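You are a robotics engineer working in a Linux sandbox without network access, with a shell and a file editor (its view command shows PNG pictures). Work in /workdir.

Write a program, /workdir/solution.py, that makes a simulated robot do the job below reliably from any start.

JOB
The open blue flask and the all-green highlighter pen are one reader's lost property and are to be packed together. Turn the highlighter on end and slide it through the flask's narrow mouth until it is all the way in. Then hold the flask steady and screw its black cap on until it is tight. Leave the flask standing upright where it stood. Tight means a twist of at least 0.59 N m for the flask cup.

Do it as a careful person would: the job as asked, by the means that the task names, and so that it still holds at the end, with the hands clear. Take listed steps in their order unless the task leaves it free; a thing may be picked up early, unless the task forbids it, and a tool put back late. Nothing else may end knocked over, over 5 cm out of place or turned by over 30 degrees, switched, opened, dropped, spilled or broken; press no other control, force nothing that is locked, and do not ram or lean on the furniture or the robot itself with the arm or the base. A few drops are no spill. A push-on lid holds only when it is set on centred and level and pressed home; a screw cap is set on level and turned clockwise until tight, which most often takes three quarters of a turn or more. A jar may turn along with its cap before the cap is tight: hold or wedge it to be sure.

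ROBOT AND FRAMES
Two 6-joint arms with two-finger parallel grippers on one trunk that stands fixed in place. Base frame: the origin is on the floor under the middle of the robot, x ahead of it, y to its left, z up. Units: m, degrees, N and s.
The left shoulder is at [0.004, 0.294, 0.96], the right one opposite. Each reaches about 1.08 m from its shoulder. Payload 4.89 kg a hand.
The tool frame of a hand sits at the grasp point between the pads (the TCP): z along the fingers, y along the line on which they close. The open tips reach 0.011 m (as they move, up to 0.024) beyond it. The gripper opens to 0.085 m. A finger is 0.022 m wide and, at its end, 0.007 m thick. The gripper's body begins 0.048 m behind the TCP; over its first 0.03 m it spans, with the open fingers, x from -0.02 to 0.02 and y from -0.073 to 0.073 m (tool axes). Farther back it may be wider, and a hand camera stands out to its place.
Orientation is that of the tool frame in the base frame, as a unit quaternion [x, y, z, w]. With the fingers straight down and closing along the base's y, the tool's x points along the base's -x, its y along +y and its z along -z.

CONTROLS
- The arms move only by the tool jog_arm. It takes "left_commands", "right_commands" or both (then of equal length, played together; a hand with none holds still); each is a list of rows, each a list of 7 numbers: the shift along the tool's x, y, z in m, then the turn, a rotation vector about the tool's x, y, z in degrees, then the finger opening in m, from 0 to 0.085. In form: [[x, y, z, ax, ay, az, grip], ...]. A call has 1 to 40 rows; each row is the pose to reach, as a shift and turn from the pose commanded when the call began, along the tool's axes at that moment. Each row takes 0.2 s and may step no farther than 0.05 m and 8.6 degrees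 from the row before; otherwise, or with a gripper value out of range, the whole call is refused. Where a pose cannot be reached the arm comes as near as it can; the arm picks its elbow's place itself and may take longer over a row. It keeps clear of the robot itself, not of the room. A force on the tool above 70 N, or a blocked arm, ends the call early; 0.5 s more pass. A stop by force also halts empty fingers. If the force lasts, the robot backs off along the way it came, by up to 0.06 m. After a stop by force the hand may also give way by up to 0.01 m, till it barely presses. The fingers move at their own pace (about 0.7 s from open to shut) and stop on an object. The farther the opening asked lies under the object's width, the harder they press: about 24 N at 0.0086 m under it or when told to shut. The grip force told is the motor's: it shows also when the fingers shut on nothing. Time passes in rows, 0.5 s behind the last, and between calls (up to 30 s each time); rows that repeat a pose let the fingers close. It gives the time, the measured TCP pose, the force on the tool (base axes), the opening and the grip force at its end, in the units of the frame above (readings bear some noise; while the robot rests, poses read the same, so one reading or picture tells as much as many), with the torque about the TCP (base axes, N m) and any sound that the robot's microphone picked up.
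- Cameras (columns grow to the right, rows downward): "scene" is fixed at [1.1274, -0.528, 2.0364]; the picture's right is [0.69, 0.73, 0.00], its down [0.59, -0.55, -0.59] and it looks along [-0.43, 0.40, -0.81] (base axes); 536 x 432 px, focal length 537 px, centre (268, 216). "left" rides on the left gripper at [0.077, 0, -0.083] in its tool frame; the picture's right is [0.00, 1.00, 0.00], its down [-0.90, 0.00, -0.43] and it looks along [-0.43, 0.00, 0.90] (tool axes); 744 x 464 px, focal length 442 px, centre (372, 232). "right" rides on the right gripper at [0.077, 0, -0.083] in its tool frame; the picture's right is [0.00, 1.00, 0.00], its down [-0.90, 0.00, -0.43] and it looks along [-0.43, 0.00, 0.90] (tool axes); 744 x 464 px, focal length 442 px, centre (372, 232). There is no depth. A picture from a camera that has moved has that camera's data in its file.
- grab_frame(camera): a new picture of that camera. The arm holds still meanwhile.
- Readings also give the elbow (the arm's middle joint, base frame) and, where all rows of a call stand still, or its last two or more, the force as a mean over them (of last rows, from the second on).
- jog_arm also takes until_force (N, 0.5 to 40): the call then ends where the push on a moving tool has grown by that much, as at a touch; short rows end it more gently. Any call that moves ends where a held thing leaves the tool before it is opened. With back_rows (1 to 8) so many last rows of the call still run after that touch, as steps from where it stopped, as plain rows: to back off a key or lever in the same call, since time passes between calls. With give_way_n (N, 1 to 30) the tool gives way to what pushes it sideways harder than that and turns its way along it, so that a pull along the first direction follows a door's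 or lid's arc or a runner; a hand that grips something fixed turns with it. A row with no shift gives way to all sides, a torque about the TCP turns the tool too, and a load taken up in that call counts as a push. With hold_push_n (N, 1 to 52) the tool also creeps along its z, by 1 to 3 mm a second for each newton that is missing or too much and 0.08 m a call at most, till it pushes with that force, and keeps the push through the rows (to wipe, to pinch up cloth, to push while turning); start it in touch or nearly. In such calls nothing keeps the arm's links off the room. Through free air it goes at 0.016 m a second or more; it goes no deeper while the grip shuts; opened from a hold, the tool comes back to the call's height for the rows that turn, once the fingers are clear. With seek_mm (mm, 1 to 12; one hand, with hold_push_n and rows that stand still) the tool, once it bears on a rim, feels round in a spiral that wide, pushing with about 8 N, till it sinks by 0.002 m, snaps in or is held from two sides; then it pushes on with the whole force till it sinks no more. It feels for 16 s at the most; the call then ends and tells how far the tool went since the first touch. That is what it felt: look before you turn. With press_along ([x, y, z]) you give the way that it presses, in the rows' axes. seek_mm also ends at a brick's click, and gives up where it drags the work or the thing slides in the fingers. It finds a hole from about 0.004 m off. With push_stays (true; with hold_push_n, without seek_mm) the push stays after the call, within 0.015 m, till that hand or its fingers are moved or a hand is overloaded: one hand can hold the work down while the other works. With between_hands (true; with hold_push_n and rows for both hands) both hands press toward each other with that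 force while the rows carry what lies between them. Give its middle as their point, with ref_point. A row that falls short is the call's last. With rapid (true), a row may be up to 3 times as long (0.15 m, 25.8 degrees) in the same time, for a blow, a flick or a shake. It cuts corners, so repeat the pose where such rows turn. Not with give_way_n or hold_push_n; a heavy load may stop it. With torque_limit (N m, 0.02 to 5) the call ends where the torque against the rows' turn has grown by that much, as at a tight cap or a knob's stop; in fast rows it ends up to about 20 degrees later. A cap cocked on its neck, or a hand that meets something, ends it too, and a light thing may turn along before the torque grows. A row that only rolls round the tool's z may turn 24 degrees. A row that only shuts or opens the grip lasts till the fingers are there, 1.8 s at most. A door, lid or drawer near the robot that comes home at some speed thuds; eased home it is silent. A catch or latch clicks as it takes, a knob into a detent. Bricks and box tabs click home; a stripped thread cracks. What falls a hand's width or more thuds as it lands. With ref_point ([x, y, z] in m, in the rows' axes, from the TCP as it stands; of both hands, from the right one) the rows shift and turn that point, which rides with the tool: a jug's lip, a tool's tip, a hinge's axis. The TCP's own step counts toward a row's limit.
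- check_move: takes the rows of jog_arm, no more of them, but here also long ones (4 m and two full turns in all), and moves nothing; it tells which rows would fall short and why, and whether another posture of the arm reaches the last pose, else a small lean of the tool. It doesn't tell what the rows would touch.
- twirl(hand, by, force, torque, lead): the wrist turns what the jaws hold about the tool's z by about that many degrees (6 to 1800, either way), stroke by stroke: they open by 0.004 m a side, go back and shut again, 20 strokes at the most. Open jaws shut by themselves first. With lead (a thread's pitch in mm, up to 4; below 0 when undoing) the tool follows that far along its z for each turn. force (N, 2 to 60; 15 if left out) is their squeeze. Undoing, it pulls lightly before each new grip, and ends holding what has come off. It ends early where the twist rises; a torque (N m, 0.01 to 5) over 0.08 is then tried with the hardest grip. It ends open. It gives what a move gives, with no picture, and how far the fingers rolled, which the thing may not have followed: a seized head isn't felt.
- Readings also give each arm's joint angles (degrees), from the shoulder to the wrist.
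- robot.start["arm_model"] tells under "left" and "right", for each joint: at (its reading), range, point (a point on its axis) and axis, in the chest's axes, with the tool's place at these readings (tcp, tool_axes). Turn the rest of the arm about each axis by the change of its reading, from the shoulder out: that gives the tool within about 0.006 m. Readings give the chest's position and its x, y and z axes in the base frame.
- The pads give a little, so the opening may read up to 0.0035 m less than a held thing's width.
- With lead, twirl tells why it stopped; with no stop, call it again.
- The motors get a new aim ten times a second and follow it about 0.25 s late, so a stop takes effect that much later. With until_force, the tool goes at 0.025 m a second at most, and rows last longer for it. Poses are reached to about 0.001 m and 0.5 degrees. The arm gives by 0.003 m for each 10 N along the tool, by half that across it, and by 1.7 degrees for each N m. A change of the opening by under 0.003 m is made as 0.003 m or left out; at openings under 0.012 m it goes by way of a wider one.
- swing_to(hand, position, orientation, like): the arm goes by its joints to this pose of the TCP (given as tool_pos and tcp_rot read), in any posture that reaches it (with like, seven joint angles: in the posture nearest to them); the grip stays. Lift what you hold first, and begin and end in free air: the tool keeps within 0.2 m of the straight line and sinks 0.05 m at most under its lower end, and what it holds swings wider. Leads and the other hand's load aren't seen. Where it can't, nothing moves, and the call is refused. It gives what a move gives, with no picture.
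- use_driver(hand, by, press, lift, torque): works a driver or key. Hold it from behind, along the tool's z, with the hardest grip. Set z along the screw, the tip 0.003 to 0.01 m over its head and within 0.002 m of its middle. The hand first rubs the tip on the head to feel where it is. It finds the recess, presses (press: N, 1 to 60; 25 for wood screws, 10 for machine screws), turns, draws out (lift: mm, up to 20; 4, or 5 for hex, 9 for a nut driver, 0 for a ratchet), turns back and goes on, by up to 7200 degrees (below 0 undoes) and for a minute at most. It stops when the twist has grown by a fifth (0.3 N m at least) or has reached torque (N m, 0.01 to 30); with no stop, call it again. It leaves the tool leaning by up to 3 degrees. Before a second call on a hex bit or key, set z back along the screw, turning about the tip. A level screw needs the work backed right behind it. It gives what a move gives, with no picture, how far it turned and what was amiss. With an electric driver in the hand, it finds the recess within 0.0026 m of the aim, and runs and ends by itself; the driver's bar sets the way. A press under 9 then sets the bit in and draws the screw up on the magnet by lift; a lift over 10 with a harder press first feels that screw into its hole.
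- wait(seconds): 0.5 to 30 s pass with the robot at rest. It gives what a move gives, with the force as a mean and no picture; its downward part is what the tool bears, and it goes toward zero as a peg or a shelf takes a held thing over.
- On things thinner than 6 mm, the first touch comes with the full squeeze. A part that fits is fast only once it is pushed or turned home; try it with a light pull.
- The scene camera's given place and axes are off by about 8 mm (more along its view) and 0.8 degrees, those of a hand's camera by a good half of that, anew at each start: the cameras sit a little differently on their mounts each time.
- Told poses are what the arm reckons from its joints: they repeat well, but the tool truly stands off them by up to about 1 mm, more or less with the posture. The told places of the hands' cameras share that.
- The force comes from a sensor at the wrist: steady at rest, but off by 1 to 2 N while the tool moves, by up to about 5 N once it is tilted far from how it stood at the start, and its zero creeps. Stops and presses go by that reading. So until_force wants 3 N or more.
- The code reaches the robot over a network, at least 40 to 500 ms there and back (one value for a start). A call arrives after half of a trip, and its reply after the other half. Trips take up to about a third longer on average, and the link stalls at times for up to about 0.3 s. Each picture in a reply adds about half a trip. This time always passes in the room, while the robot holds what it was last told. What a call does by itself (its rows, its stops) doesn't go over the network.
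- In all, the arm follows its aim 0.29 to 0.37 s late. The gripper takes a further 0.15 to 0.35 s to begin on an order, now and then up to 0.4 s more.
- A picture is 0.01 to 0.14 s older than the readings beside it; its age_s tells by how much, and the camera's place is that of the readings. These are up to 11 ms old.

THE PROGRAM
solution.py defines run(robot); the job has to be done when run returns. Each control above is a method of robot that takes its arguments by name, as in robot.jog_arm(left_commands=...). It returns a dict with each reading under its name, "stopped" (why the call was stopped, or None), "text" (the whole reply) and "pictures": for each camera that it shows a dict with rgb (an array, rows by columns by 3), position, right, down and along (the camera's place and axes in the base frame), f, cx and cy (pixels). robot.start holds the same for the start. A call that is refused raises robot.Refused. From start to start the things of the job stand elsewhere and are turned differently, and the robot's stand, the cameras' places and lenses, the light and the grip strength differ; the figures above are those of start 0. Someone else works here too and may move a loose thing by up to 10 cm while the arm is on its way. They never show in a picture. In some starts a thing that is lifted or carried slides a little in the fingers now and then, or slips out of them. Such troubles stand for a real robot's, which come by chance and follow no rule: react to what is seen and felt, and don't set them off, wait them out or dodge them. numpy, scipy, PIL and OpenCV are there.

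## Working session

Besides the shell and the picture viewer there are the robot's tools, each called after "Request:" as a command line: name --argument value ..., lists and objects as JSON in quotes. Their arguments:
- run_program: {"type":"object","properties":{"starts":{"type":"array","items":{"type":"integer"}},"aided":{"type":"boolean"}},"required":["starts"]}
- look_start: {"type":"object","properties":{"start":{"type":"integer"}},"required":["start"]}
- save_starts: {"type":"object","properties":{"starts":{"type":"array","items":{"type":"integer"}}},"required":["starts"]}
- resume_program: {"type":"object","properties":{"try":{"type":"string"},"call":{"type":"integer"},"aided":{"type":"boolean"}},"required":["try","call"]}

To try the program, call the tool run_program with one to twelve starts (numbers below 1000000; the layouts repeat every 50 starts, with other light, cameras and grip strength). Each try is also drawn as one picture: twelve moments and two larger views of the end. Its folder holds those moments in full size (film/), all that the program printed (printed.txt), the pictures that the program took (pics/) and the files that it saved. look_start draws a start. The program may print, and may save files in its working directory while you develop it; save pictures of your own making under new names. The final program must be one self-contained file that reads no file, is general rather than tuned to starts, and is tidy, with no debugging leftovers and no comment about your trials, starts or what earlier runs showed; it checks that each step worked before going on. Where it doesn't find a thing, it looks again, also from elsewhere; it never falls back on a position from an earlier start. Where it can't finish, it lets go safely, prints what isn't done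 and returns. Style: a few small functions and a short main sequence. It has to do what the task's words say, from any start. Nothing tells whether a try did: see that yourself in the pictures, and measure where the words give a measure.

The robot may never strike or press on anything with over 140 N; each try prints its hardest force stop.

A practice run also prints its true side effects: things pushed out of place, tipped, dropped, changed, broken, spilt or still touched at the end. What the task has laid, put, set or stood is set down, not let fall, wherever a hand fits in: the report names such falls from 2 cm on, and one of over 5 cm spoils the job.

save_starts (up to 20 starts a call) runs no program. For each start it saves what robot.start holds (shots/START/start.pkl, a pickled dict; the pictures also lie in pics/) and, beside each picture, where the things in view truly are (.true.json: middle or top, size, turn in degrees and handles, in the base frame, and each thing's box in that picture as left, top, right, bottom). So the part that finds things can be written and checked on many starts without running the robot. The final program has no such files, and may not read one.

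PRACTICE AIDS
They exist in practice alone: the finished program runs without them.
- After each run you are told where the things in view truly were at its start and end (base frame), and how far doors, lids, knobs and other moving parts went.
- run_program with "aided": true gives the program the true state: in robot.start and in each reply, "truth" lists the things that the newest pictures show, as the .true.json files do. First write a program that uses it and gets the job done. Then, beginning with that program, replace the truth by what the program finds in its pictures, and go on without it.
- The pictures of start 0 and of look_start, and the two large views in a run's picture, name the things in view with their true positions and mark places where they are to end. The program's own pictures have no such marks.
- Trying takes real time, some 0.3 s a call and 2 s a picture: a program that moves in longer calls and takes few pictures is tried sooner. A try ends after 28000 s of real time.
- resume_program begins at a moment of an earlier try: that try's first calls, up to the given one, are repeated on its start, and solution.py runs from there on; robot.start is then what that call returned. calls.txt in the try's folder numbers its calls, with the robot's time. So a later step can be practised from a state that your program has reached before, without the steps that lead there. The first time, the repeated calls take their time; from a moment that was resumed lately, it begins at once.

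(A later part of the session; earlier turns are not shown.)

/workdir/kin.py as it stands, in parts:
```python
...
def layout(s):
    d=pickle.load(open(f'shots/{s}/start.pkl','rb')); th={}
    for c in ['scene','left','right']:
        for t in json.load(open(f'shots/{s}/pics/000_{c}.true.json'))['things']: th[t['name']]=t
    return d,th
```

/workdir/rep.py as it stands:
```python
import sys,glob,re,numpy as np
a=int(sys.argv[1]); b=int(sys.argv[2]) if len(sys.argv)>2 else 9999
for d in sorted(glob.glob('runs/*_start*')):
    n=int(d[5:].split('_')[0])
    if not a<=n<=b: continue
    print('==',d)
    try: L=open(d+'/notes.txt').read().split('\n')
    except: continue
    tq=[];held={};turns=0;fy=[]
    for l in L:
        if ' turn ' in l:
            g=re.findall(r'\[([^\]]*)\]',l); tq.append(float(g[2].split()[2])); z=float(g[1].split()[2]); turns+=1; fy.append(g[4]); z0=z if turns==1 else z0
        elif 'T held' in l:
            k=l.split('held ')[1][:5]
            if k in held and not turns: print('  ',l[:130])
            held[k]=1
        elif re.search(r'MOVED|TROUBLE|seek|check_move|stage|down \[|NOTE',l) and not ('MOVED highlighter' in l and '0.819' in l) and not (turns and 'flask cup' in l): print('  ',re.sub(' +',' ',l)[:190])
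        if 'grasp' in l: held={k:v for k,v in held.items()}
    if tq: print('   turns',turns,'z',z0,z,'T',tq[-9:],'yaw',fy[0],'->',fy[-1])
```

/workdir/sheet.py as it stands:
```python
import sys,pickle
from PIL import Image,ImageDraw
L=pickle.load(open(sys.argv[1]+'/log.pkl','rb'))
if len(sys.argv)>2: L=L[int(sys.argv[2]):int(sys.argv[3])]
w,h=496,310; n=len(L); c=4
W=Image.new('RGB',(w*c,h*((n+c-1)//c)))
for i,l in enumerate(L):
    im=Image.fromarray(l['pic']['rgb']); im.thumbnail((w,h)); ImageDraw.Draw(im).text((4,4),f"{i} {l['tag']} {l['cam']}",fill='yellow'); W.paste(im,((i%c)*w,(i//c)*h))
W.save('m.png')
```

```bash
cd /workdir; cat runs/016_start12/notes.txt | cut -c1-220; echo; cat runs/016_start11/notes.txt | cut -c1-220 | tail -30
```

```text
[0|0]   T at highlighter [0.411 0.292 0.758] yaw 18.0 tilt 0
[0|0]   T at vacuum flask [ 0.619 -0.05   0.876] yaw -90.0 tilt 0
[2|6] go left park [0.42 0.5  1.18 0.   0.  ]
[4|9] go right look_down_on [ 0.547 -0.096  1.229 33.651  0.   ]
[5|9] measure flask [ 0.62   -0.0487  0.75  ] 0.6438
[7|15]   T at marker pen [0.589 0.15  0.759] yaw -90.0 tilt 0
[7|15] go right calibrate [  0.632   0.045   1.105 153.546   0.   ]
[10|21] go right calibrate [ 0.663 -0.02   1.128 33.546  0.   ]
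[13|27] go right calibrate [  0.711  -0.074   1.105 -86.454   0.   ]
[14|27] calibrate [ 0.6187 -0.0504  0.75  ] [ 0.0002  0.0007  0.0074  0.0072 -0.003   0.    ] 0.6896
[16|33] go right park [ 0.42 -0.5   1.18  0.    0.  ]
[18|37] go left look_down_on [  0.341   0.323   1.117 -19.019   0.   ]
[22|45] go left approach [  0.452   0.304   0.874  18.005 -20.   ]
[26|52]   T held highlighter [19.3569  0.2071 26.5935] tilt 0 pitch -19.7 z 0.759
[26|52] grasp highlighter 0.0168
[30|59] go right watch_flask [ 0.566 -0.248  1.2   75.    30.   ]
[32|63] STOP stopped in row 15 (left hand): the held thing left the tool; the commanded 
[32|63] HEARD thud
[32|63]   T MOVED highlighter [0.562 0.179 0.781] yaw 2.0 tilt 73 from [0.411 0.292 0.819] L [0.4894, 0.1942, 1.1094] R [0.5655, -0.2483, 1.1995]
[32|63]   T MOVED marker pen [0.595 0.15  0.76 ] yaw -90.0 tilt 34 from [0.589 0.15  0.759] L [0.4894, 0.1942, 1.1094] R [0.5655, -0.2483, 1.1995]
[32|63] TROUBLE the left hand was stopped short
[33|65]   T MOVED highlighter [0.567 0.182 0.768] yaw 4.0 tilt 71 from [0.562 0.179 0.781] L [0.4895, 0.1942, 1.1094] R [0.5655, -0.2483, 1.1995]
[33|65]   T MOVED marker pen [0.613 0.15  0.759] yaw -89.0 tilt 144 from [0.595 0.15  0.76 ] L [0.4895, 0.1942, 1.1094] R [0.5655, -0.2483, 1.1995]
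[36|72] go right park [ 0.42 -0.5   1.18  0.    0.  ]
[41|83] go left park [0.42 0.5  1.18 0.   0.  ]
[44|88] go right park [ 0.42 -0.5   1.18  0.    0.  ]
[46|92] go left look_down_on [  0.337   0.322   1.117 -19.453   0.   ]
[49|96] go left look_down_on [  0.506   0.214   1.117 -24.761   0.   ]
[53|103] go left approach [  0.613   0.182   0.874   2.053 -20.   ]
[57|111]   T held highlighter [24.7248 -0.1735 19.2027] tilt 72 pitch -19.6 z 0.768
[57|111] grasp highlighter 0.0164
[59|113]   T held highlighter [ 6.6658  0.0765 42.5044] tilt 76 pitch -20.2 z 0.8
[61|118] go right watch_flask [ 0.566 -0.248  1.2   75.    30.   ]
[63|119] STOP stopped in row 5 (left hand): the held thing left the tool; the commanded p
[63|119]   T MOVED highlighter [0.648 0.19  0.768] yaw 0.0 tilt 72 from [0.576 0.184 0.8  ] L [0.5961, 0.1844, 0.9622] R [0.5655, -0.2478, 1.1997]
[63|119]   T MOVED marker pen [0.61 0.15 0.76] yaw -90.0 tilt 126 from [0.613 0.15  0.759] L [0.5961, 0.1844, 0.9622] R [0.5655, -0.2478, 1.1997]
[63|119] TROUBLE the left hand was stopped short
[67|128] go right park [ 0.42 -0.5   1.18  0.    0.  ]
[72|140] go left park [0.42 0.5  1.18 0.   0.  ]
[75|145] go right park [ 0.42 -0.5   1.18  0.    0.  ]
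[77|150] go left look_down_on [  0.498   0.219   1.117 -24.667   0.   ]
[80|153] go left look_down_on [  0.583   0.219   1.117 -21.01    0.   ]
[84|160] STOP stopped in row 16 (left hand): the force on the tool passed its limit at 75
[84|160] TROUBLE the left hand was stopped short
[88|166] go right park [ 0.42 -0.5   1.18  0.    0.  ]
[93|179] go left park [0.42 0.5  1.18 0.   0.  ]

[10|21] go right calibrate [ 0.305  0.001  1.128 59.829  0.   ]
[13|27]   T at flask cup [ 0.37  -0.3    0.783] yaw -90.0 tilt 0
[13|27] go right calibrate [  0.371  -0.027   1.105 -60.171   0.   ]
[14|27] calibrate [ 0.2732 -0.0431  0.75  ] [ 0.0046 -0.0015  0.0027  0.0001  0.0025  0.0081] 0.7188
[16|33] go right park [ 0.42 -0.5   1.18  0.    0.  ]
[18|38] go left look_down_on [  0.397   0.142   1.117 -39.497   0.   ]
[23|47] go left approach [   0.455    0.06     0.874 -115.375  -20.   ]
[26|52] go left approach [   0.464    0.05     0.874 -115.484  -20.   ]
[30|60]   T held highlighter [14.9331 -0.6393 24.7628] tilt 1 pitch -19.9 z 0.759
[30|60] grasp highlighter 0.0168
[33|62] check_move no: row 11, 12, 13, 14, 15, 16, 17, 18, 19 (row 11: the arm would meet the robot's body; short by 0.03 m and 7.0 degrees; no clear posture reaches the last pose from here; it
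[35|67] go right watch_flask [ 0.291 -0.247  1.2   95.    30.   ]
[38|75] go left approach [  0.275  -0.024   1.133 -95.28   70.   ]
[39|75] measure flask [ 0.2726 -0.042   0.75  ] 0.7125
[45|85] HEARD thud
[45|85]   T MOVED highlighter [ 0.273 -0.043  0.819] yaw -88.0 tilt 89 from [ 0.273 -0.041  1.003] L [0.2744, -0.0228, 1.0256] R [0.291, -0.2466, 1.2006]
[48|92] go left park [0.42 0.5  1.18 0.   0.  ]
[51|99] go right look_down_on [ 0.232 -0.115  1.229 60.649  0.   ]
[52|99] measure flask [ 0.2729 -0.0431  0.75  ] 0.7729
[54|103] go right look_down_on [ 0.299 -0.32   1.109 22.743  0.   ]
[55|103] measure cap [ 0.3698 -0.2997  0.75  ] 0.9333
[57|107] go right approach [ 0.368 -0.3    0.892 21.223  0.   ]
[58|107] measure cap [ 0.3698 -0.3     0.75  ] 0.85
[61|116]   T held flask cup [-0.7537 -0.2915  1.8965] tilt 0 pitch -0.2 z 0.783
[61|116] grasp cap 0.0736
[63|118] STOP stopped in row 6 (right hand): the held thing left the tool; the commanded 
[63|118]   T held flask cup [-31.9724   2.2802  61.3086] tilt 0 pitch 0.2 z 0.783
[63|118] TROUBLE the right hand was stopped short
[65|124]   T MOVED flask cup [ 0.403 -0.286  0.783] yaw -80.0 tilt 0 from [ 0.399 -0.286  0.783] L [0.4189, 0.5011, 1.1795] R [0.3729, -0.2997, 0.8391]
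[65|124] TROUBLE the right hand was stopped short
```

```bash
cd /workdir; python rep.py 16 16; cat runs/016_start12/calls.txt | cut -c1-200 | sed -n 15,50p; cat kin.py | head -60
```

```text
== runs/016_start0
   [61|121]   T held flask cup [ 0.0315 -0.0983  5.3488] tilt 8 pitch 8.1 z 1.114
   [73|146] stage [ 0.7285 -0.1052 0.75 ] 0.6479 [-0.0005 0.0004 -0.0389] [-0.01 -1.2015 0. ] 0.2833
   [76|154] down [ 0.0001 0.0003 -0.0013]
   [82|170]   T held flask cup [ 1.0718 -0.3033  0.5092] tilt 0 pitch -0.5 z 0.986
   turns 35 z 0.9862 0.9809 T [0.07, 0.22, 0.19, 0.39, 0.38, 0.57, 0.66, 0.75, 0.81] yaw 155.0, -129.0 -> 152.0, -109.0
== runs/016_start1
   [24|46] T MOVED highlighter [0.308 0.185 0.759] yaw 148.0 tilt 0 from [0.232 0.197 0.758] L [0.2596, 0.184, 0.8064] R [0.4192, -0.5, 1.1795]
   [25|47] TROUBLE the left hand was stopped short
   [53|94] T MOVED highlighter [0.314 0.185 0.759] yaw 148.0 tilt 0 from [0.31 0.187 0.759] L [0.3269, 0.176, 0.8292] R [0.42, -0.5001, 1.1801]
   [53|94] TROUBLE the left hand was stopped short
   [75|135]   T held highlighter [12.1936  0.626  24.5011] tilt 10 pitch -19.9 z 0.759
   [81|145]   T held highlighter [10.233  -0.0971 29.2986] tilt 27 pitch 7.7 z 1.08
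   [86|155]   T held highlighter [10.346  -0.1156 31.7326] tilt 86 pitch 69.9 z 1.005
   [89|158] T MOVED highlighter [ 0.302 -0.033 0.817] yaw 130.0 tilt 68 from [ 0.304 -0.039 1.005] L [0.2863, -0.0196, 1.0256] R [0.2462, -0.2327, 1.2009]
   [122|219] stage [ 0.3001 -0.0345 0.75 ] 0.7875 [-0.0004 0. -0.035 ] [-1.3493 1.252 0. ] 0.3167
   [125|225] down [-0.0001 0. -0.0015]
   [131|242]   T held flask cup [ 0.5662 -0.1479  0.4976] tilt 0 pitch 0.2 z 0.986
   [179|318] T MOVED highlighter [ 0.303 -0.031 0.816] yaw 129.0 tilt 67 from [ 0.302 -0.033 0.817] L [0.3012, -0.0285, 0.8797] R [0.4201, -0.4996, 1.1803]
   turns 35 z 0.9864 0.9796 T [0.06, 0.22, 0.25, 0.27, 0.45, 0.49, 0.64, 0.76, 0.9] yaw -43.0, 138.0 -> -45.0, 158.0
== runs/016_start10
   [24|48] T MOVED highlighter [0.517 0.211 0.759] yaw 151.0 tilt 0 from [0.481 0.248 0.758] L [0.5041, 0.2394, 0.8061] R [0.4193, -0.4995, 1.18]
   [25|50] T MOVED highlighter [0.517 0.213 0.758] yaw 143.0 tilt 54 from [0.517 0.211 0.759] L [0.4939, 0.2437, 0.778] R [0.4193, -0.4995, 1.18]
   [72|143] stage [ 0.467 -0.0566 0.75 ] 0.7208 [-0.0004 -0.0002 -0.0352] [0.2025 0.0696 0. ] 0.3
   [75|151] down [-0.0003 0. -0.0019]
   [81|167]   T held flask cup [-0.7622  0.4008  0.1962] tilt 0 pitch -0.2 z 0.986
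   turns 36 z 0.986 0.9798 T [0.26, 0.07, 0.62, 0.49, 0.66, 0.73, 0.52, 0.79, 0.9] yaw 88.0, -128.0 -> 78.0, -116.0
== runs/016_start11
   [33|62] check_move no: row 11, 12, 13, 14, 15, 16, 17, 18, 19 (row 11: the arm would meet the robot's body; short by 0.03 m and 7.0 degrees; no clear posture reaches the last pose from here;
   [63|118]   T held flask cup [-31.9724   2.2802  61.3086] tilt 0 pitch 0.2 z 0.783
   [63|118] TROUBLE the right hand was stopped short
   [65|124] T MOVED flask cup [ 0.403 -0.286 0.783] yaw -80.0 tilt 0 from [ 0.399 -0.286 0.783] L [0.4189, 0.5011, 1.1795] R [0.3729, -0.2997, 0.8391]
   [65|124] TROUBLE the right hand was stopped short
== runs/016_start12
   [32|63] T MOVED marker pen [0.595 0.15 0.76 ] yaw -90.0 tilt 34 from [0.589 0.15 0.759] L [0.4894, 0.1942, 1.1094] R [0.5655, -0.2483, 1.1995]
   [32|63] TROUBLE the left hand was stopped short
   [33|65] T MOVED highlighter [0.567 0.182 0.768] yaw 4.0 tilt 71 from [0.562 0.179 0.781] L [0.4895, 0.1942, 1.1094] R [0.5655, -0.2483, 1.1995]
   [33|65] T MOVED marker pen [0.613 0.15 0.759] yaw -89.0 tilt 144 from [0.595 0.15 0.76 ] L [0.4895, 0.1942, 1.1094] R [0.5655, -0.2483, 1.1995]
   [57|111]   T held highlighter [24.7248 -0.1735 19.2027] tilt 72 pitch -19.6 z 0.768
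   [59|113]   T held highlighter [ 6.6658  0.0765 42.5044] tilt 76 pitch -20.2 z 0.8
   [63|119] T MOVED highlighter [0.648 0.19 0.768] yaw 0.0 tilt 72 from [0.576 0.184 0.8 ] L [0.5961, 0.1844, 0.9622] R [0.5655, -0.2478, 1.1997]
   [63|119] T MOVED marker pen [0.61 0.15 0.76] yaw -90.0 tilt 126 from [0.613 0.15 0.759] L [0.5961, 0.1844, 0.9622] R [0.5655, -0.2478, 1.1997]
   [63|119] TROUBLE the left hand was stopped short
   [84|160] TROUBLE the left hand was stopped short
== runs/016_start2
   [73|133] stage [ 0.3542 -0.0722 0.75 ] 0.7229 [ 0.0004 0. -0.0357] [ 0.4456 -0.0538 0. ] 0.3
   [76|140] down [-0.0004 0.0001 -0.0024]
   [82|157]   T held flask cup [ 0.0679 -0.2923 -0.2999] tilt 0 pitch -0.1 z 0.986
   turns 34 z 0.9856 0.98 T [0.07, 0.07, 0.23, 0.31, 0.4, 0.53, 0.63, 0.73, 0.85] yaw -19.0, 179.0 -> -20.0, -159.0
== runs/016_start4
   [24|46] T MOVED highlighter [0.39 0.471 0.758] yaw -157.0 tilt 54 from [0.375 0.389 0.758] L [0.3957, 0.4065, 0.8062] R [0.4202, -0.5003, 1.1797]
   [26|51] TROUBLE the fingers missed the highlighter
   [58|112]   T held highlighter [11.2496 -0.5068 27.3247] tilt 92 pitch 70.0 z 1.113
   [88|171]   T held flask cup [0.771  0.1142 3.3679] tilt 22 pitch 30.1 z 1.169
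   [99|192] stage [ 0.3259 -0.147 0.75 ] 0.6521 [ 0.0009 -0.0005 -0.0382] [-0.6594 -0.8771 0. ] 0.3
   [102|199] down [-0.0001 0.0001 -0.0024]
   [108|215]   T held flask cup [-1.0005 -0.095  -0.006 ] tilt 0 pitch -0.3 z 0.986
   turns 33 z 0.986 0.9862 T [0.06, 0.08, 0.07, 0.21, 0.37, 0.47, 0.59, 0.69, 0.81] yaw 140.0, 109.0 -> 139.0, 131.0
== runs/016_start5
   [17|34] check_move no: row 9, 10, 11, 12, 13, 14, 15 (row 9: the arm would meet the robot's body; short by 0.01 m and 0.0 degrees; no clear posture reaches the last pose from here; it does w
   [75|152] stage [ 0.4133 -0.3445 0.75 ] 0.6667 [-0.0007 0.0001 -0.0343] [-0.0622 -0.6221 0. ] 0.3167
   [78|160] down [ 0.0003 -0.0008 -0.001 ]
   [84|175]   T held flask cup [0.7988 0.278  1.0023] tilt 0 pitch -0.1 z 0.986
   turns 35 z 0.9869 0.9825 T [0.07, 0.06, 0.12, 0.56, 0.73, 0.7, 0.78, 0.61, 0.93] yaw 171.0, -54.0 -> 169.0, -50.0
== runs/016_start6
   [70|128] T MOVED vacuum flask [ 0.316 -0.111 0.877] yaw 75.0 tilt 1 from [ 0.313 -0.112 0.876] L [0.3119, -0.1064, 0.8804] R [0.0615, -0.1525, 1.173]
   [73|132] stage [ 0.318 -0.1096 0.75 ] 0.7333 [ 0.0003 0.0001 -0.0352] [0.3351 0.7015 0. ] 0.3167
   [76|139] down [ 0.0004 -0.0001 -0.002 ]
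   [82|154]   T held flask cup [-0.3458  0.361   0.1008] tilt 1 pitch 0.0 z 0.986
   turns 33 z 0.9862 0.9854 T [0.07, 0.09, 0.08, 0.23, 0.34, 0.47, 0.6, 0.69, 0.83] yaw 75.0, -84.0 -> 74.0, -61.0
== runs/016_start7
   [73|161] stage [ 0.4014 -0.192 0.75 ] 0.7812 [ 0.0002 0.0001 -0.0351] [ 1.2258 -0.8876 0. ] 0.325
   [76|169] down [-0.0003 0.0003 -0.0017]
   [82|186]   T held flask cup [-0.4936  0.0797 -0.0011] tilt 0 pitch -0.1 z 0.986
   turns 33 z 0.9858 0.985 T [0.07, 0.03, 0.05, 0.25, 0.18, 0.47, 0.38, 0.64, 0.82] yaw 33.0, -141.0 -> 32.0, -118.0
== runs/016_start8
   [74|167] stage [ 0.7333 -0.1054 0.75 ] 0.6958 [-0.0006 0.0002 -0.0353] [0.0279 0.372 0. ] 0.3
   [77|176] down [-0.0002 0. -0.0026]
   [83|192]   T held flask cup [0.4256 0.262  0.4003] tilt 0 pitch -0.1 z 0.986
   turns 33 z 0.9863 0.985 T [0.02, 0.07, 0.05, 0.22, 0.3, 0.45, 0.51, 0.59, 0.85] yaw 136.0, -118.0 -> 135.0, -96.0
== runs/016_start9
   [69|147] T MOVED vacuum flask [ 0.367 -0.204 0.877] yaw 130.0 tilt 1 from [ 0.365 -0.204 0.876] L [0.3653, -0.2005, 0.8808] R [0.1144, -0.1568, 1.1712]
   [72|152] stage [ 0.3682 -0.2041 0.75 ] 0.6292 [-0.0007 -0.0004 -0.0337] [-0.1233 -0.2766 0. ] 0.3917
   [75|160] down [-0.0003 -0.0001 -0.0005]
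   [81|176]   T held flask cup [-0.2234 -0.4578  0.2013] tilt 0 pitch -0.2 z 0.986
   [122|249] T MOVED vacuum flask [ 0.368 -0.202 0.877] yaw 128.0 tilt 0 from [ 0.367 -0.204 0.877] L [0.3661, -0.1994, 0.8802] R [0.3677, -0.2032, 0.9809]
   turns 35 z 0.986 0.9809 T [0.09, 0.24, 0.19, 0.31, 0.42, 0.54, 0.66, 0.76, 0.92] yaw 129.0, -122.0 -> 128.0, -101.0
15 27.4 s check_move
16 33.1 s jog_arm
17 33.3 s check_move
18 36.7 s jog_arm
19 36.9 s grab_frame
20 39.8 s jog_arm
21 40.0 s check_move
22 44.6 s jog_arm
23 44.7 s grab_frame
24 47.0 s jog_arm
25 49.4 s jog_arm
26 52.0 s jog_arm
27 52.2 s grab_frame
28 54.3 s jog_arm
29 54.5 s check_move
30 58.9 s jog_arm
31 59.1 s check_move
32 63.2 s jog_arm
33 65.2 s jog_arm
34 67.4 s jog_arm
35 67.5 s check_move
36 71.9 s jog_arm
37 73.9 s jog_arm
38 76.5 s jog_arm
39 78.7 s jog_arm
40 78.9 s check_move
41 83.1 s jog_arm
42 85.7 s jog_arm
43 85.9 s check_move
44 88.1 s jog_arm
45 88.3 s check_move
46 91.7 s jog_arm
47 91.9 s grab_frame
48 92.2 s check_move
49 95.6 s jog_arm
50 95.8 s grab_frame
import numpy as np, pickle, json
from scipy.spatial.transform import Rotation as Rot
def tool_axes(yaw,pitch):
    return Rot.from_euler('ZY',[yaw,-pitch],degrees=True).as_matrix()@np.diag([-1.,1,-1])
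class Kin:
    def __init__(s,start,side):
        m=start['arm_model'][side]; k=[0,1,3,4,5,6]
        s.at=np.radians(m['at'])[k]; s.range=np.radians(m['range'])[k]
        s.pt=np.array(m['point'])[k]+start['chest position']; s.ax=np.array(m['axis'])[k]
        s.ax/=np.linalg.norm(s.ax,axis=1)[:,None]
        s.tcp=np.array(m['tcp'])+start['chest position']; s.R0=np.array(m['tool_axes']).T
    def fk(s,q):
        R=np.eye(3);t=np.zeros(3);P=[];A=[]
        T=Rot.from_rotvec(s.ax*(q-s.at)[:,None]).as_matrix()
        for p,a,Ti in zip(s.pt,s.ax,T):
            P.append(R@p+t);A.append(R@a)
            R=R@Ti; t=P[-1]-R@p
        return R@s.tcp+t,R@s.R0,np.array(P),np.array(A)
    def ik(s,q,p,R):
        for _ in range(30):
            pc,Rc,P,A=s.fk(q)
            e=np.r_[p-pc,Rot.from_matrix(R@Rc.T).as_rotvec()]
            if np.abs(e).max()<2e-4: return q
            J=np.r_[np.cross(A,pc-P).T,A.T]
            d=J.T@np.linalg.solve(J@J.T+1e-5*np.eye(6),e)
            q=q+d*min(1,0.3/np.abs(d).max())
        return None
    def track(s,q,a,b):
        n=int(max(np.abs(b-a)[:3].max()/0.05,np.abs(b-a)[3:].max()/10))+1
        for k in range(1,n+1):
            x=a+(b-a)*k/n
            q=s.ik(q,x[:3],tool_axes(*x[3:]))
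            if q is None: return None
        return q
def layout(s):
    d=pickle.load(open(f'shots/{s}/start.pkl','rb')); th={}
    for c in ['scene','left','right']:
        for t in json.load(open(f'shots/{s}/pics/000_{c}.true.json'))['things']: th[t['name']]=t
    return d,th
```

View /workdir/runs/016_start12/film.png

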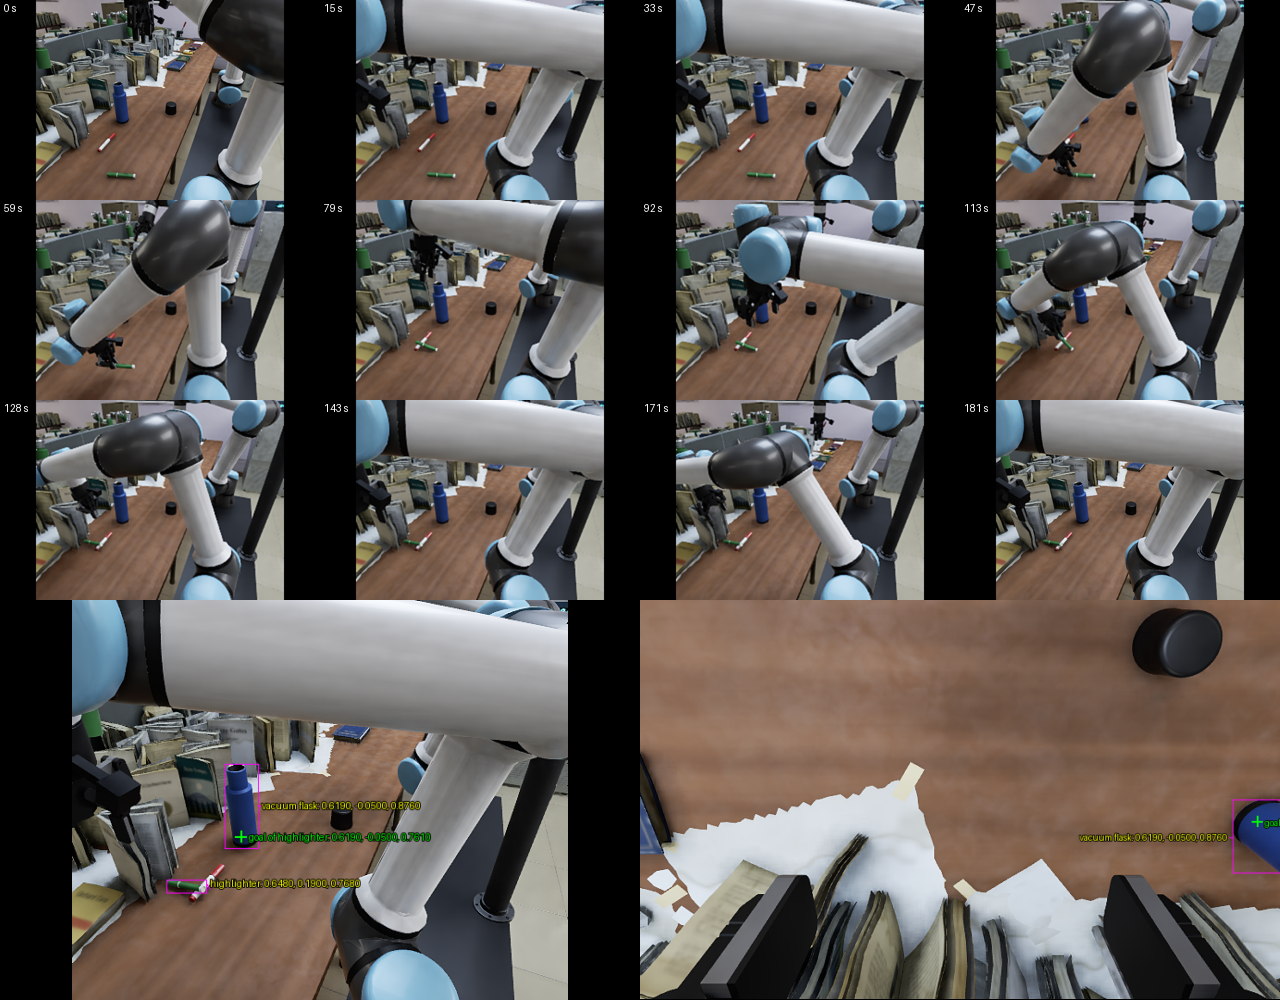

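```bash
cd /workdir; python sheet.py runs/016_start12; python - <<'E'
import kin, numpy as np
from collections import Counter
c=Counter()
for s in range(50):
    d,th=kin.layout(s)
    for k in th: c[k]+=1
print(c)
d,th=kin.layout(12)
for k,v in th.items(): print(k,v)
E
```

```text
Counter({'highlighter': 50, 'vacuum flask': 50, 'marker pen': 3, 'fanned book': 2})
highlighter {'name': 'highlighter', 'centre': [0.411, 0.292, 0.758], 'size': [0.122, 0.017, 0.017], 'yaw': 18.0, 'tilt': 0, 'foot_top_z': [0.75, 0.767]}
vacuum flask {'name': 'vacuum flask', 'centre': [0.619, -0.05, 0.876], 'size': [0.076, 0.076, 0.253], 'yaw': -90.0, 'tilt': 0, 'foot_top_z': [0.75, 1.003], 'box': [478, 149, 635, 311]}
```

View /workdir/m.png

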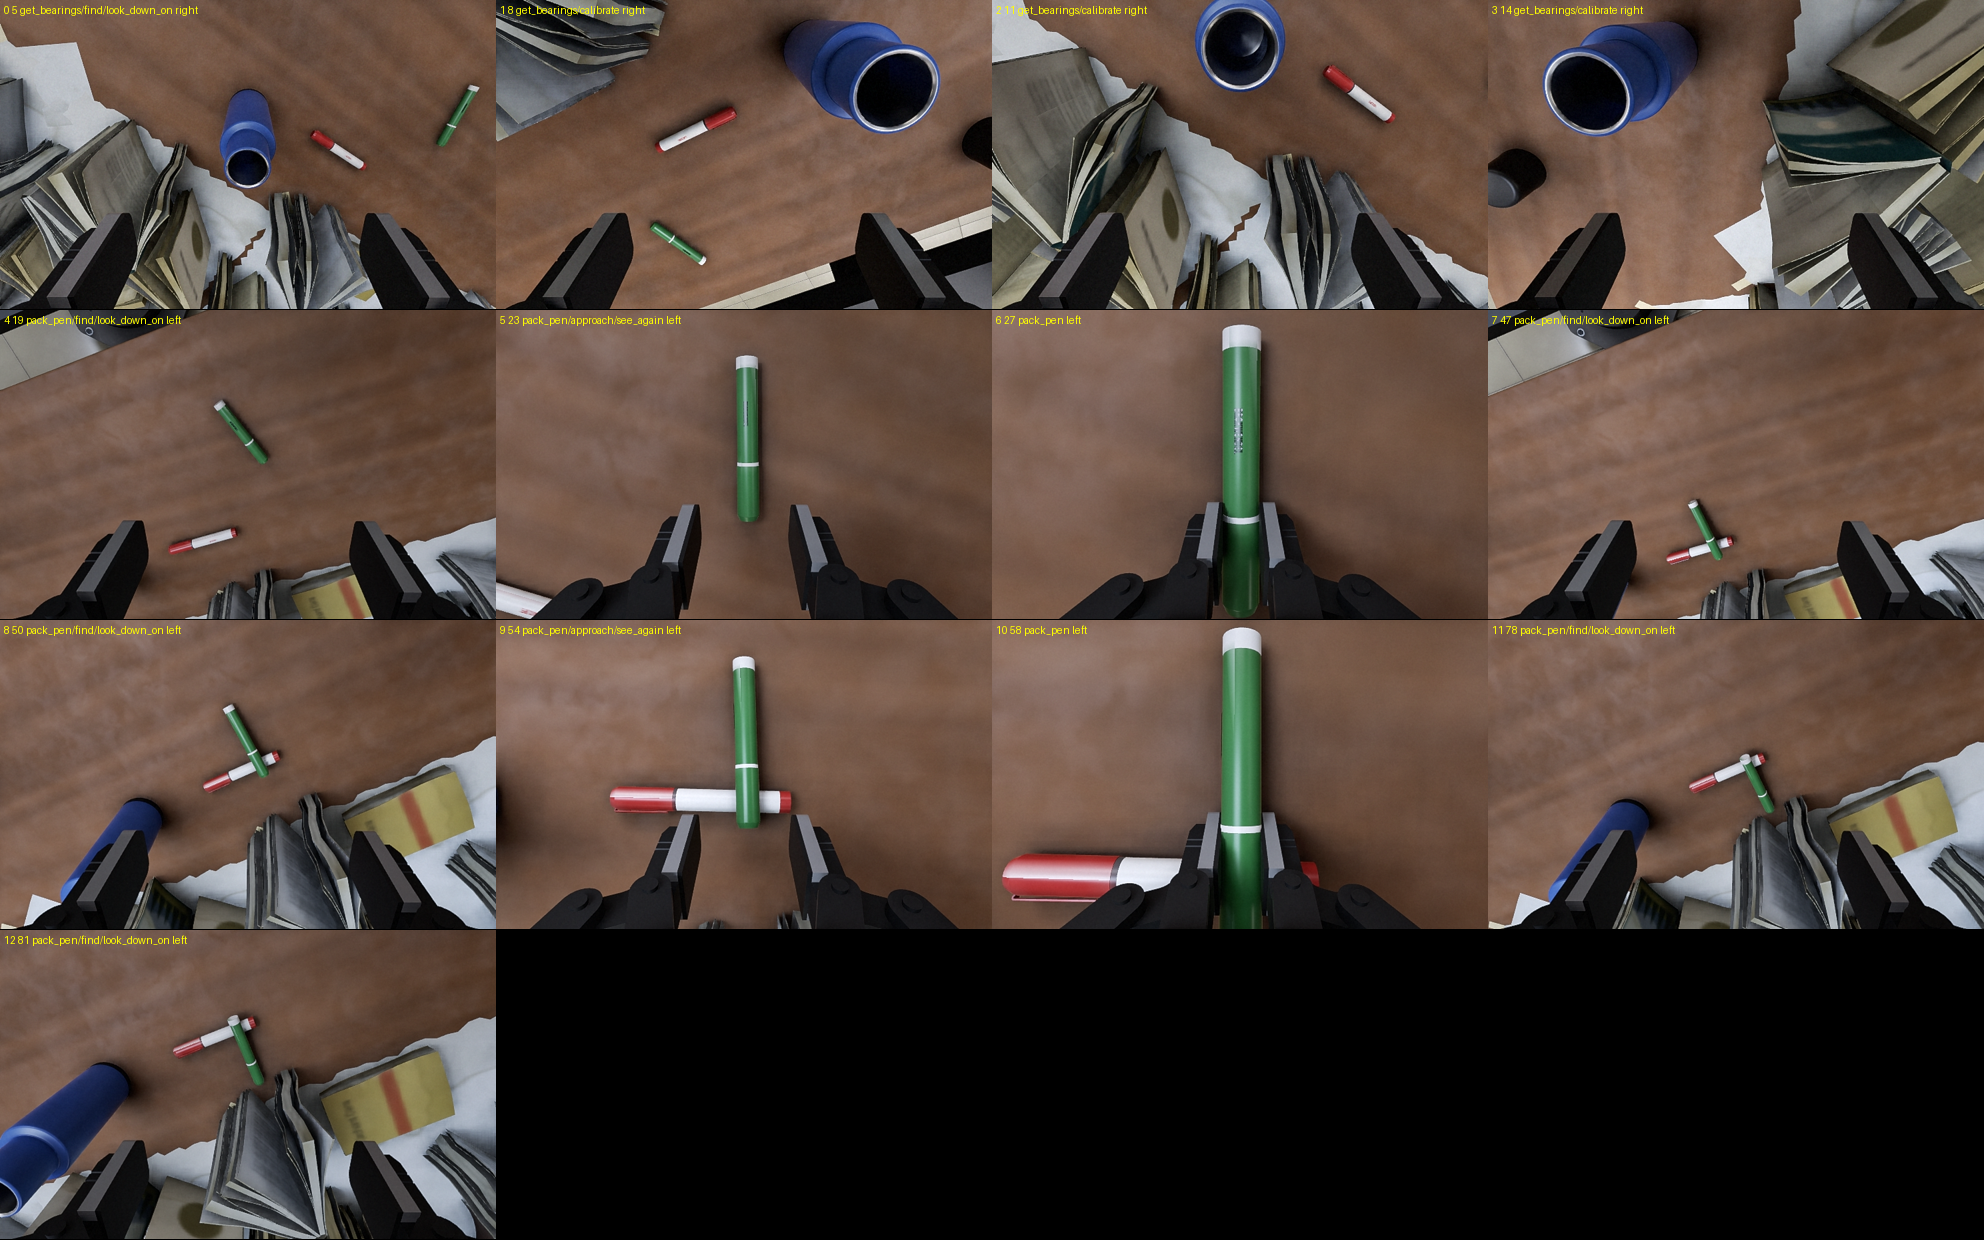

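```bash
cd /workdir; cat tplan.py | head -60; python - <<'E'
import kin, numpy as np, pickle
caps=pickle.load(open('caps.pkl','rb'))
R=np.array([.06,-.42]);L=np.array([.06,.42])
for s in range(50):
    d,th=kin.layout(s); f=np.array(th['vacuum flask']['centre'][:2]); p=np.array(th['highlighter']['centre'][:2]); c=np.array(caps[s][:2]) if caps[s] is not None else f*np.nan
    n=np.linalg.norm
    print(s,'f',f,'rR %.2f rL %.2f'%(n(f-R),n(f-L)),'cap-f',np.round(c-f,2),'d %.2f rR %.2f rL %.2f'%(n(c-f),n(c-R),n(c-L)),'pen-f',np.round(p-f,2),'rL %.2f'%n(p-L))
E
```

```text
import sys,pickle,time,kin,numpy as np
exec(open('parts/a_sight.py').read()+open('parts/b_arm.py').read())
np.set_printoptions(precision=2,suppress=True,linewidth=220)
caps=pickle.load(open('caps.pkl','rb'))
class Fake:
    def __init__(s,d): s.start=d
Arm.allowed=lambda s,p: True
def mv(s,*g,**k):
    s.last=len(g); s.low=len(g)==4 and g[0][2]<1.0; s.pose=np.array(g[-1]); return True
Arm.move=mv
def viewpoint(target,distance,yaw,pitch):
    return np.r_[target-tool_axes(yaw,pitch)@(CAMERA+distance*np.array([-0.14,0,0.99])),yaw,pitch]
def at(b,p): return b+np.r_[p[:3],0]
rng=np.random.default_rng(int(sys.argv[1])); mag=float(sys.argv[2])
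for s in range(50):
    d,th=kin.layout(s); F=np.r_[th['vacuum flask']['centre'][:2],TABLE]; P=np.r_[th['highlighter']['centre'][:2],TABLE]; py=th['highlighter']['yaw']; C=caps[s].copy()
    edge=max(C[0]-0.2,0.16)
    for X in (F,P,C):
        for _ in range(100):
            Y=X+mag*heading(rng.uniform(0,360))
            if Y[0]>min(edge+0.05,X[0]) and all(np.linalg.norm(Y-Z)>0.1 for Z in (F,P,C) if Z is not X): X[:]=Y; break
    L,R=Arm(Fake(d),'left'),Arm(Fake(d),'right'); out=f'{s:2d} F{F[:2]} '; bad=False
    def go(tag,A,options,work=None,extra=()):
        global out,bad
        O=R if A is L else L
        parts={'F':at(FLASK_BALLS,F),'C':at(CAP_BALLS,C) if not len(R.load) else NO_BALLS,'O':O.balls()}
        obs=np.vstack([*parts.values(),*extra]); w=None if work is None else np.vstack([v for k,v in parts.items() if k!=work]+list(extra))
        try:
            p=A.go(options,obs,w); room=A.clearance(path_through([p[0],*p]),obs if w is None else w)
            out+=f' {tag}({p[0][3]-A.outward(p[0]):.0f},{p[0][4]:.0f}'+(f',gap{room*1000:.0f}' if room<0.025 else '')+(',hub' if A.last==4 else '')+('LOW' if A.low else '')+')'; return p
        except Trouble: out+=f' {tag}(FAIL)'; bad=True; return [A.pose]
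    def park(A):
        o=out; go('park',A,[[np.r_[0.42,-0.5*A.mirror,1.18,0,0]]])
        if 'FAIL' not in out[len(o):]: globals()['out']=o
    park(L); M=F+FLASK_HEIGHT*UP
    for t in (0,-120,120):
        go('v',R,[[viewpoint(M,dd,R.outward(F)+t*k,pt)] for k in (1,0.7,0.4) for dd,pt in ((0.18,0),(0.2,15),(0.25,30),(0.3,45))] + [[viewpoint(M,.18,R.outward(F)+t+k,0)] for k in (30,-30)])
    park(R)
    go('pv',L,[[viewpoint(P,dd,L.outward(P)+t,pt)] for dd,pt in ((0.42,0),(0.42,15),(0.45,30),(0.45,-15)) for t in (0,45,-45,90,-90,135,-135)])
    ys=sorted((py+180*k for k in range(-2,3)),key=lambda y:abs(y-L.outward(P)))
    p=go('pick',L,[[np.r_[P[:2],0.86,y,0],np.r_[(P+0.035*heading(y))[:2],0.82,y,0],np.r_[(P+0.035*heading(y))[:2],0.776,y,0]] for y in ys])
    L.pose=raised(p[-1],0.87); L.load=np.array([(x,0,0.0175,0.012) for x in (0.04,0.07,0.1)])
    p=go('ins',L,[[np.r_[(F-0.0175*heading(y))[:2],z,y,90] for z in (1.14,1.02)] for y in L.outward(F)+np.array([0,-15,15,-30,30,-45,45,-60,60,-75,75,-90,90])],'F')
    L.load=NO_BALLS; park(L)
    go('cv',R,[[viewpoint(C,dd,R.outward(C)+t,pt)] for dd,pt in ((0.42,0),(0.42,15),(0.45,30),(0.45,-15)) for t in (0,45,-45,90,-90,135,-135)])
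    p=go('cap',R,[[np.r_[C[:2],z,y,0] for z in (0.88,0.78)] for y in R.outward(C)+np.array(sorted(range(-180,181,15),key=abs))],'C')
    R.load=np.array([(0,0,0.0,0.045)]); park(R)
    r=np.linalg.norm((F-R.base)[:2]); F2=F+(R.base-F)*[1,1,0]*max(0,1-0.81/r)
    screw=R.balls(*[np.r_[F2[:2],z,y,0] for z in (0.98,1.09) for y in (0,90,180,270)])
    p=go('hold',L,[[np.r_[(G-b*heading(y))[:2],0.88,y,pt] for G,b in ((F,0.07),(F,0.005),(F2,0.005))] for pt in (70,80,60) for y in L.outward(F)+np.array([0,-15,15,-30,30,-45,45,-60,60,-75,75,-90,90])],'F')
    L.pose=p[-1]; F=F2; out+=f' armgap{1000*gap_between(screw,L.balls()):.0f}'
    go('stage',R,[[viewpoint(F+FLASK_HEIGHT*UP,0.18,y,0),np.r_[F[:2],1.05,y,0],np.r_[F[:2],0.98,y,0]] for y in R.outward(F)+np.array(sorted(range(-160,161,20),key=abs))],'F')
    if bad or mag==0: print(out)
0 f [ 0.729 -0.105] rR 0.74 rL 0.85 cap-f [ 0.04 -0.26] d 0.26 rR 0.71 rL 1.06 pen-f [-0.04  0.49] rL 0.62
1 f [ 0.3   -0.034] rR 0.45 rL 0.51 cap-f [ 0.03 -0.21] d 0.21 rR 0.32 rL 0.71 pen-f [-0.07  0.23] rL 0.28
2 f [ 0.353 -0.072] rR 0.45 rL 0.57 cap-f [ 0.02 -0.16] d 0.17 rR 0.36 rL 0.73 pen-f [0.06 0.62] rL 0.38
3 f [ 0.379 -0.081] rR 0.47 rL 0.59 cap-f [-0.07 -0.22] d 0.23 rR 0.28 rL 0.76 pen-f [0.04 0.46] rL 0.36
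4 f [ 0.326 -0.147] rR 0.38 rL 0.63 cap-f [-0.01 -0.1 ] d 0.10 rR 0.31 rL 0.71 pen-f [0.05 0.54] rL 0.32
5 f [ 0.413 -0.344] rR 0.36 rL 0.84 cap-f [-0.09  0.05] d 0.10 rR 0.29 rL 0.76 pen-f [-0.06  0.72] rL 0.29
6 f [ 0.313 -0.112] rR 0.40 rL 0.59 cap-f [ 0.   -0.14] d 0.14 rR 0.31 rL 0.72 pen-f [0.04 0.76] rL 0.37
7 f [ 0.401 -0.192] rR 0.41 rL 0.70 cap-f [-0.03 -0.16] d 0.16 rR 0.31 rL 0.83 pen-f [-0.05  0.28] rL 0.44
8 f [ 0.734 -0.106] rR 0.74 rL 0.85 cap-f [-0.03 -0.28] d 0.28 rR 0.65 rL 1.03 pen-f [-0.05  0.48] rL 0.62
9 f [ 0.365 -0.204] rR 0.37 rL 0.69 cap-f [-0.03 -0.14] d 0.14 rR 0.28 rL 0.81 pen-f [0.01 0.61] rL 0.32
10 f [ 0.466 -0.057] rR 0.54 rL 0.63 cap-f [ 0.11 -0.3 ] d 0.32 rR 0.52 rL 0.93 pen-f [0.01 0.3 ] rL 0.45
11 f [ 0.273 -0.043] rR 0.43 rL 0.51 cap-f [ 0.09 -0.24] d 0.26 rR 0.33 rL 0.77 pen-f [0.2  0.13] rL 0.53
12 f [ 0.619 -0.05 ] rR 0.67 rL 0.73 cap-f [-0.27 -0.19] d 0.33 rR 0.34 rL 0.72 pen-f [-0.21  0.34] rL 0.37
13 f [ 0.719 -0.147] rR 0.71 rL 0.87 cap-f [ 0.1  -0.15] d 0.18 rR 0.77 rL 1.05 pen-f [0.07 0.49] rL 0.73
14 f [ 0.289 -0.12 ] rR 0.38 rL 0.59 cap-f [ 0.08 -0.14] d 0.16 rR 0.35 rL 0.74 pen-f [0.02 0.38] rL 0.30
15 f [ 0.376 -0.01 ] rR 0.52 rL 0.53 cap-f [-0.07 -0.34] d 0.35 rR 0.26 rL 0.81 pen-f [-0.12  0.19] rL 0.31
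16 f [ 0.274 -0.089] rR 0.39 rL 0.55 cap-f [ 0.09 -0.16] d 0.19 rR 0.35 rL 0.74 pen-f [0.03 0.19] rL 0.41
17 f [ 0.824 -0.141] rR 0.81 rL 0.95 cap-f [-0.11 -0.26] d 0.28 rR 0.66 rL 1.05 pen-f [-0.13  0.5 ] rL 0.63
18 f [ 0.395 -0.229] rR 0.39 rL 0.73 cap-f [-0.07 -0.12] d 0.14 rR 0.27 rL 0.81 pen-f [-0.06  0.54] rL 0.30
19 f [ 0.418 -0.137] rR 0.46 rL 0.66 cap-f [-0.04 -0.13] d 0.14 rR 0.35 rL 0.76 pen-f [-0.05  0.58] rL 0.30
20 f [ 0.218 -0.085] rR 0.37 rL 0.53 cap-f [ 0.1  -0.21] d 0.23 rR 0.29 rL 0.76 pen-f [0.2  0.55] rL 0.36
21 f [ 0.37  -0.141] rR 0.42 rL 0.64 cap-f [-0.01 -0.21] d 0.21 rR 0.31 rL 0.83 pen-f [-0.03  0.16] rL 0.49
22 f [0.277 0.028] rR 0.50 rL 0.45 cap-f [ 0.09 -0.32] d 0.33 rR 0.33 rL 0.78 pen-f [0.11 0.34] rL 0.33
23 f [ 0.378 -0.071] rR 0.47 rL 0.58 cap-f [-0.05 -0.27] d 0.27 rR 0.28 rL 0.81 pen-f [-0.09  0.34] rL 0.27
24 f [ 0.324 -0.148] rR 0.38 rL 0.63 cap-f [ 0.05 -0.1 ] d 0.11 rR 0.35 rL 0.74 pen-f [-0.05  0.41] rL 0.26
25 f [ 0.655 -0.23 ] rR 0.62 rL 0.88 cap-f [ 0.06 -0.17] d 0.18 rR 0.65 rL 1.05 pen-f [-0.02  0.61] rL 0.58
26 f [ 0.774 -0.281] rR 0.73 rL 1.00 cap-f [-0.   -0.17] d 0.17 rR 0.71 rL 1.12 pen-f [-0.09  0.66] rL 0.63
27 f [ 0.429 -0.213] rR 0.42 rL 0.73 cap-f [-0.1  -0.13] d 0.17 rR 0.28 rL 0.81 pen-f [-0.16  0.34] rL 0.36
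28 f [ 0.713 -0.163] rR 0.70 rL 0.88 cap-f [ 0.05 -0.19] d 0.19 rR 0.71 rL 1.04 pen-f [0.01 0.55] rL 0.66
29 f [ 0.421 -0.272] rR 0.39 rL 0.78 cap-f [-0.1   0.02] d 0.10 rR 0.31 rL 0.72 pen-f [-0.02  0.68] rL 0.34
30 f [ 0.424 -0.038] rR 0.53 rL 0.59 cap-f [-0.11 -0.2 ] d 0.23 rR 0.31 rL 0.71 pen-f [-0.01  0.34] rL 0.38
31 f [ 0.584 -0.109] rR 0.61 rL 0.74 cap-f [-0.07 -0.19] d 0.20 rR 0.47 rL 0.85 pen-f [-0.14  0.44] rL 0.39
32 f [ 0.745 -0.147] rR 0.74 rL 0.89 cap-f [-0.03 -0.25] d 0.25 rR 0.65 rL 1.04 pen-f [-0.11  0.55] rL 0.58
33 f [ 0.357 -0.035] rR 0.49 rL 0.54 cap-f [-0.04 -0.2 ] d 0.20 rR 0.32 rL 0.70 pen-f [-0.02  0.41] rL 0.28
34 f [ 0.355 -0.022] rR 0.50 rL 0.53 cap-f [-0.03 -0.32] d 0.32 rR 0.28 rL 0.81 pen-f [0.01 0.57] rL 0.33
35 f [ 0.846 -0.052] rR 0.87 rL 0.92 cap-f [-0.02 -0.25] d 0.25 rR 0.77 rL 1.05 pen-f [-0.08  0.38] rL 0.71
36 f [ 0.311 -0.183] rR 0.35 rL 0.65 cap-f [ 0.01 -0.12] d 0.12 rR 0.29 rL 0.77 pen-f [-0.    0.48] rL 0.28
37 f [0.428 0.323] rR 0.83 rL 0.38 cap-f [-0.11 -0.56] d 0.57 rR 0.32 rL 0.70 pen-f [-0.02  0.24] rL 0.37
38 f [0.76  0.012] rR 0.82 rL 0.81 cap-f [-0.04 -0.32] d 0.32 rR 0.67 rL 0.98 pen-f [0.06 0.3 ] rL 0.77
39 f [0.31 0.04] rR 0.52 rL 0.45 cap-f [ 0.01 -0.35] d 0.35 rR 0.28 rL 0.77 pen-f [0.05 0.34] rL 0.30
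40 f [ 0.659 -0.118] rR 0.67 rL 0.81 cap-f [ 0.06 -0.28] d 0.28 rR 0.66 rL 1.05 pen-f [0.05 0.54] rL 0.65
41 f [ 0.467 -0.123] rR 0.50 rL 0.68 cap-f [ 0.05 -0.17] d 0.18 rR 0.47 rL 0.85 pen-f [-0.04  0.46] rL 0.37
42 f [ 0.341 -0.191] rR 0.36 rL 0.67 cap-f [-0.03 -0.15] d 0.15 rR 0.26 rL 0.80 pen-f [0.02 0.4 ] rL 0.37
43 f [ 0.398 -0.042] rR 0.51 rL 0.57 cap-f [-0.08 -0.31] d 0.32 rR 0.27 rL 0.81 pen-f [-0.08  0.17] rL 0.39
44 f [ 0.769 -0.264] rR 0.73 rL 0.99 cap-f [-0.04 -0.13] d 0.14 rR 0.67 rL 1.06 pen-f [-0.1   0.64] rL 0.61
45 f [0.772 0.082] rR 0.87 rL 0.79 cap-f [ 0.05 -0.38] d 0.38 rR 0.77 rL 1.05 pen-f [-0.    0.23] rL 0.72
46 f [ 0.261 -0.212] rR 0.29 rL 0.66 cap-f [ 0.11 -0.09] d 0.14 rR 0.33 rL 0.78 pen-f [0.03 0.24] rL 0.45
47 f [ 0.422 -0.08 ] rR 0.50 rL 0.62 cap-f [-0.11 -0.2 ] d 0.23 rR 0.29 rL 0.75 pen-f [-0.13  0.32] rL 0.29
48 f [ 0.421 -0.22 ] rR 0.41 rL 0.73 cap-f [-0.1  -0.14] d 0.18 rR 0.27 rL 0.83 pen-f [-0.13  0.44] rL 0.30
49 f [ 0.395 -0.018] rR 0.52 rL 0.55 cap-f [-0.08 -0.23] d 0.24 rR 0.31 rL 0.71 pen-f [0.02 0.34] rL 0.37
```

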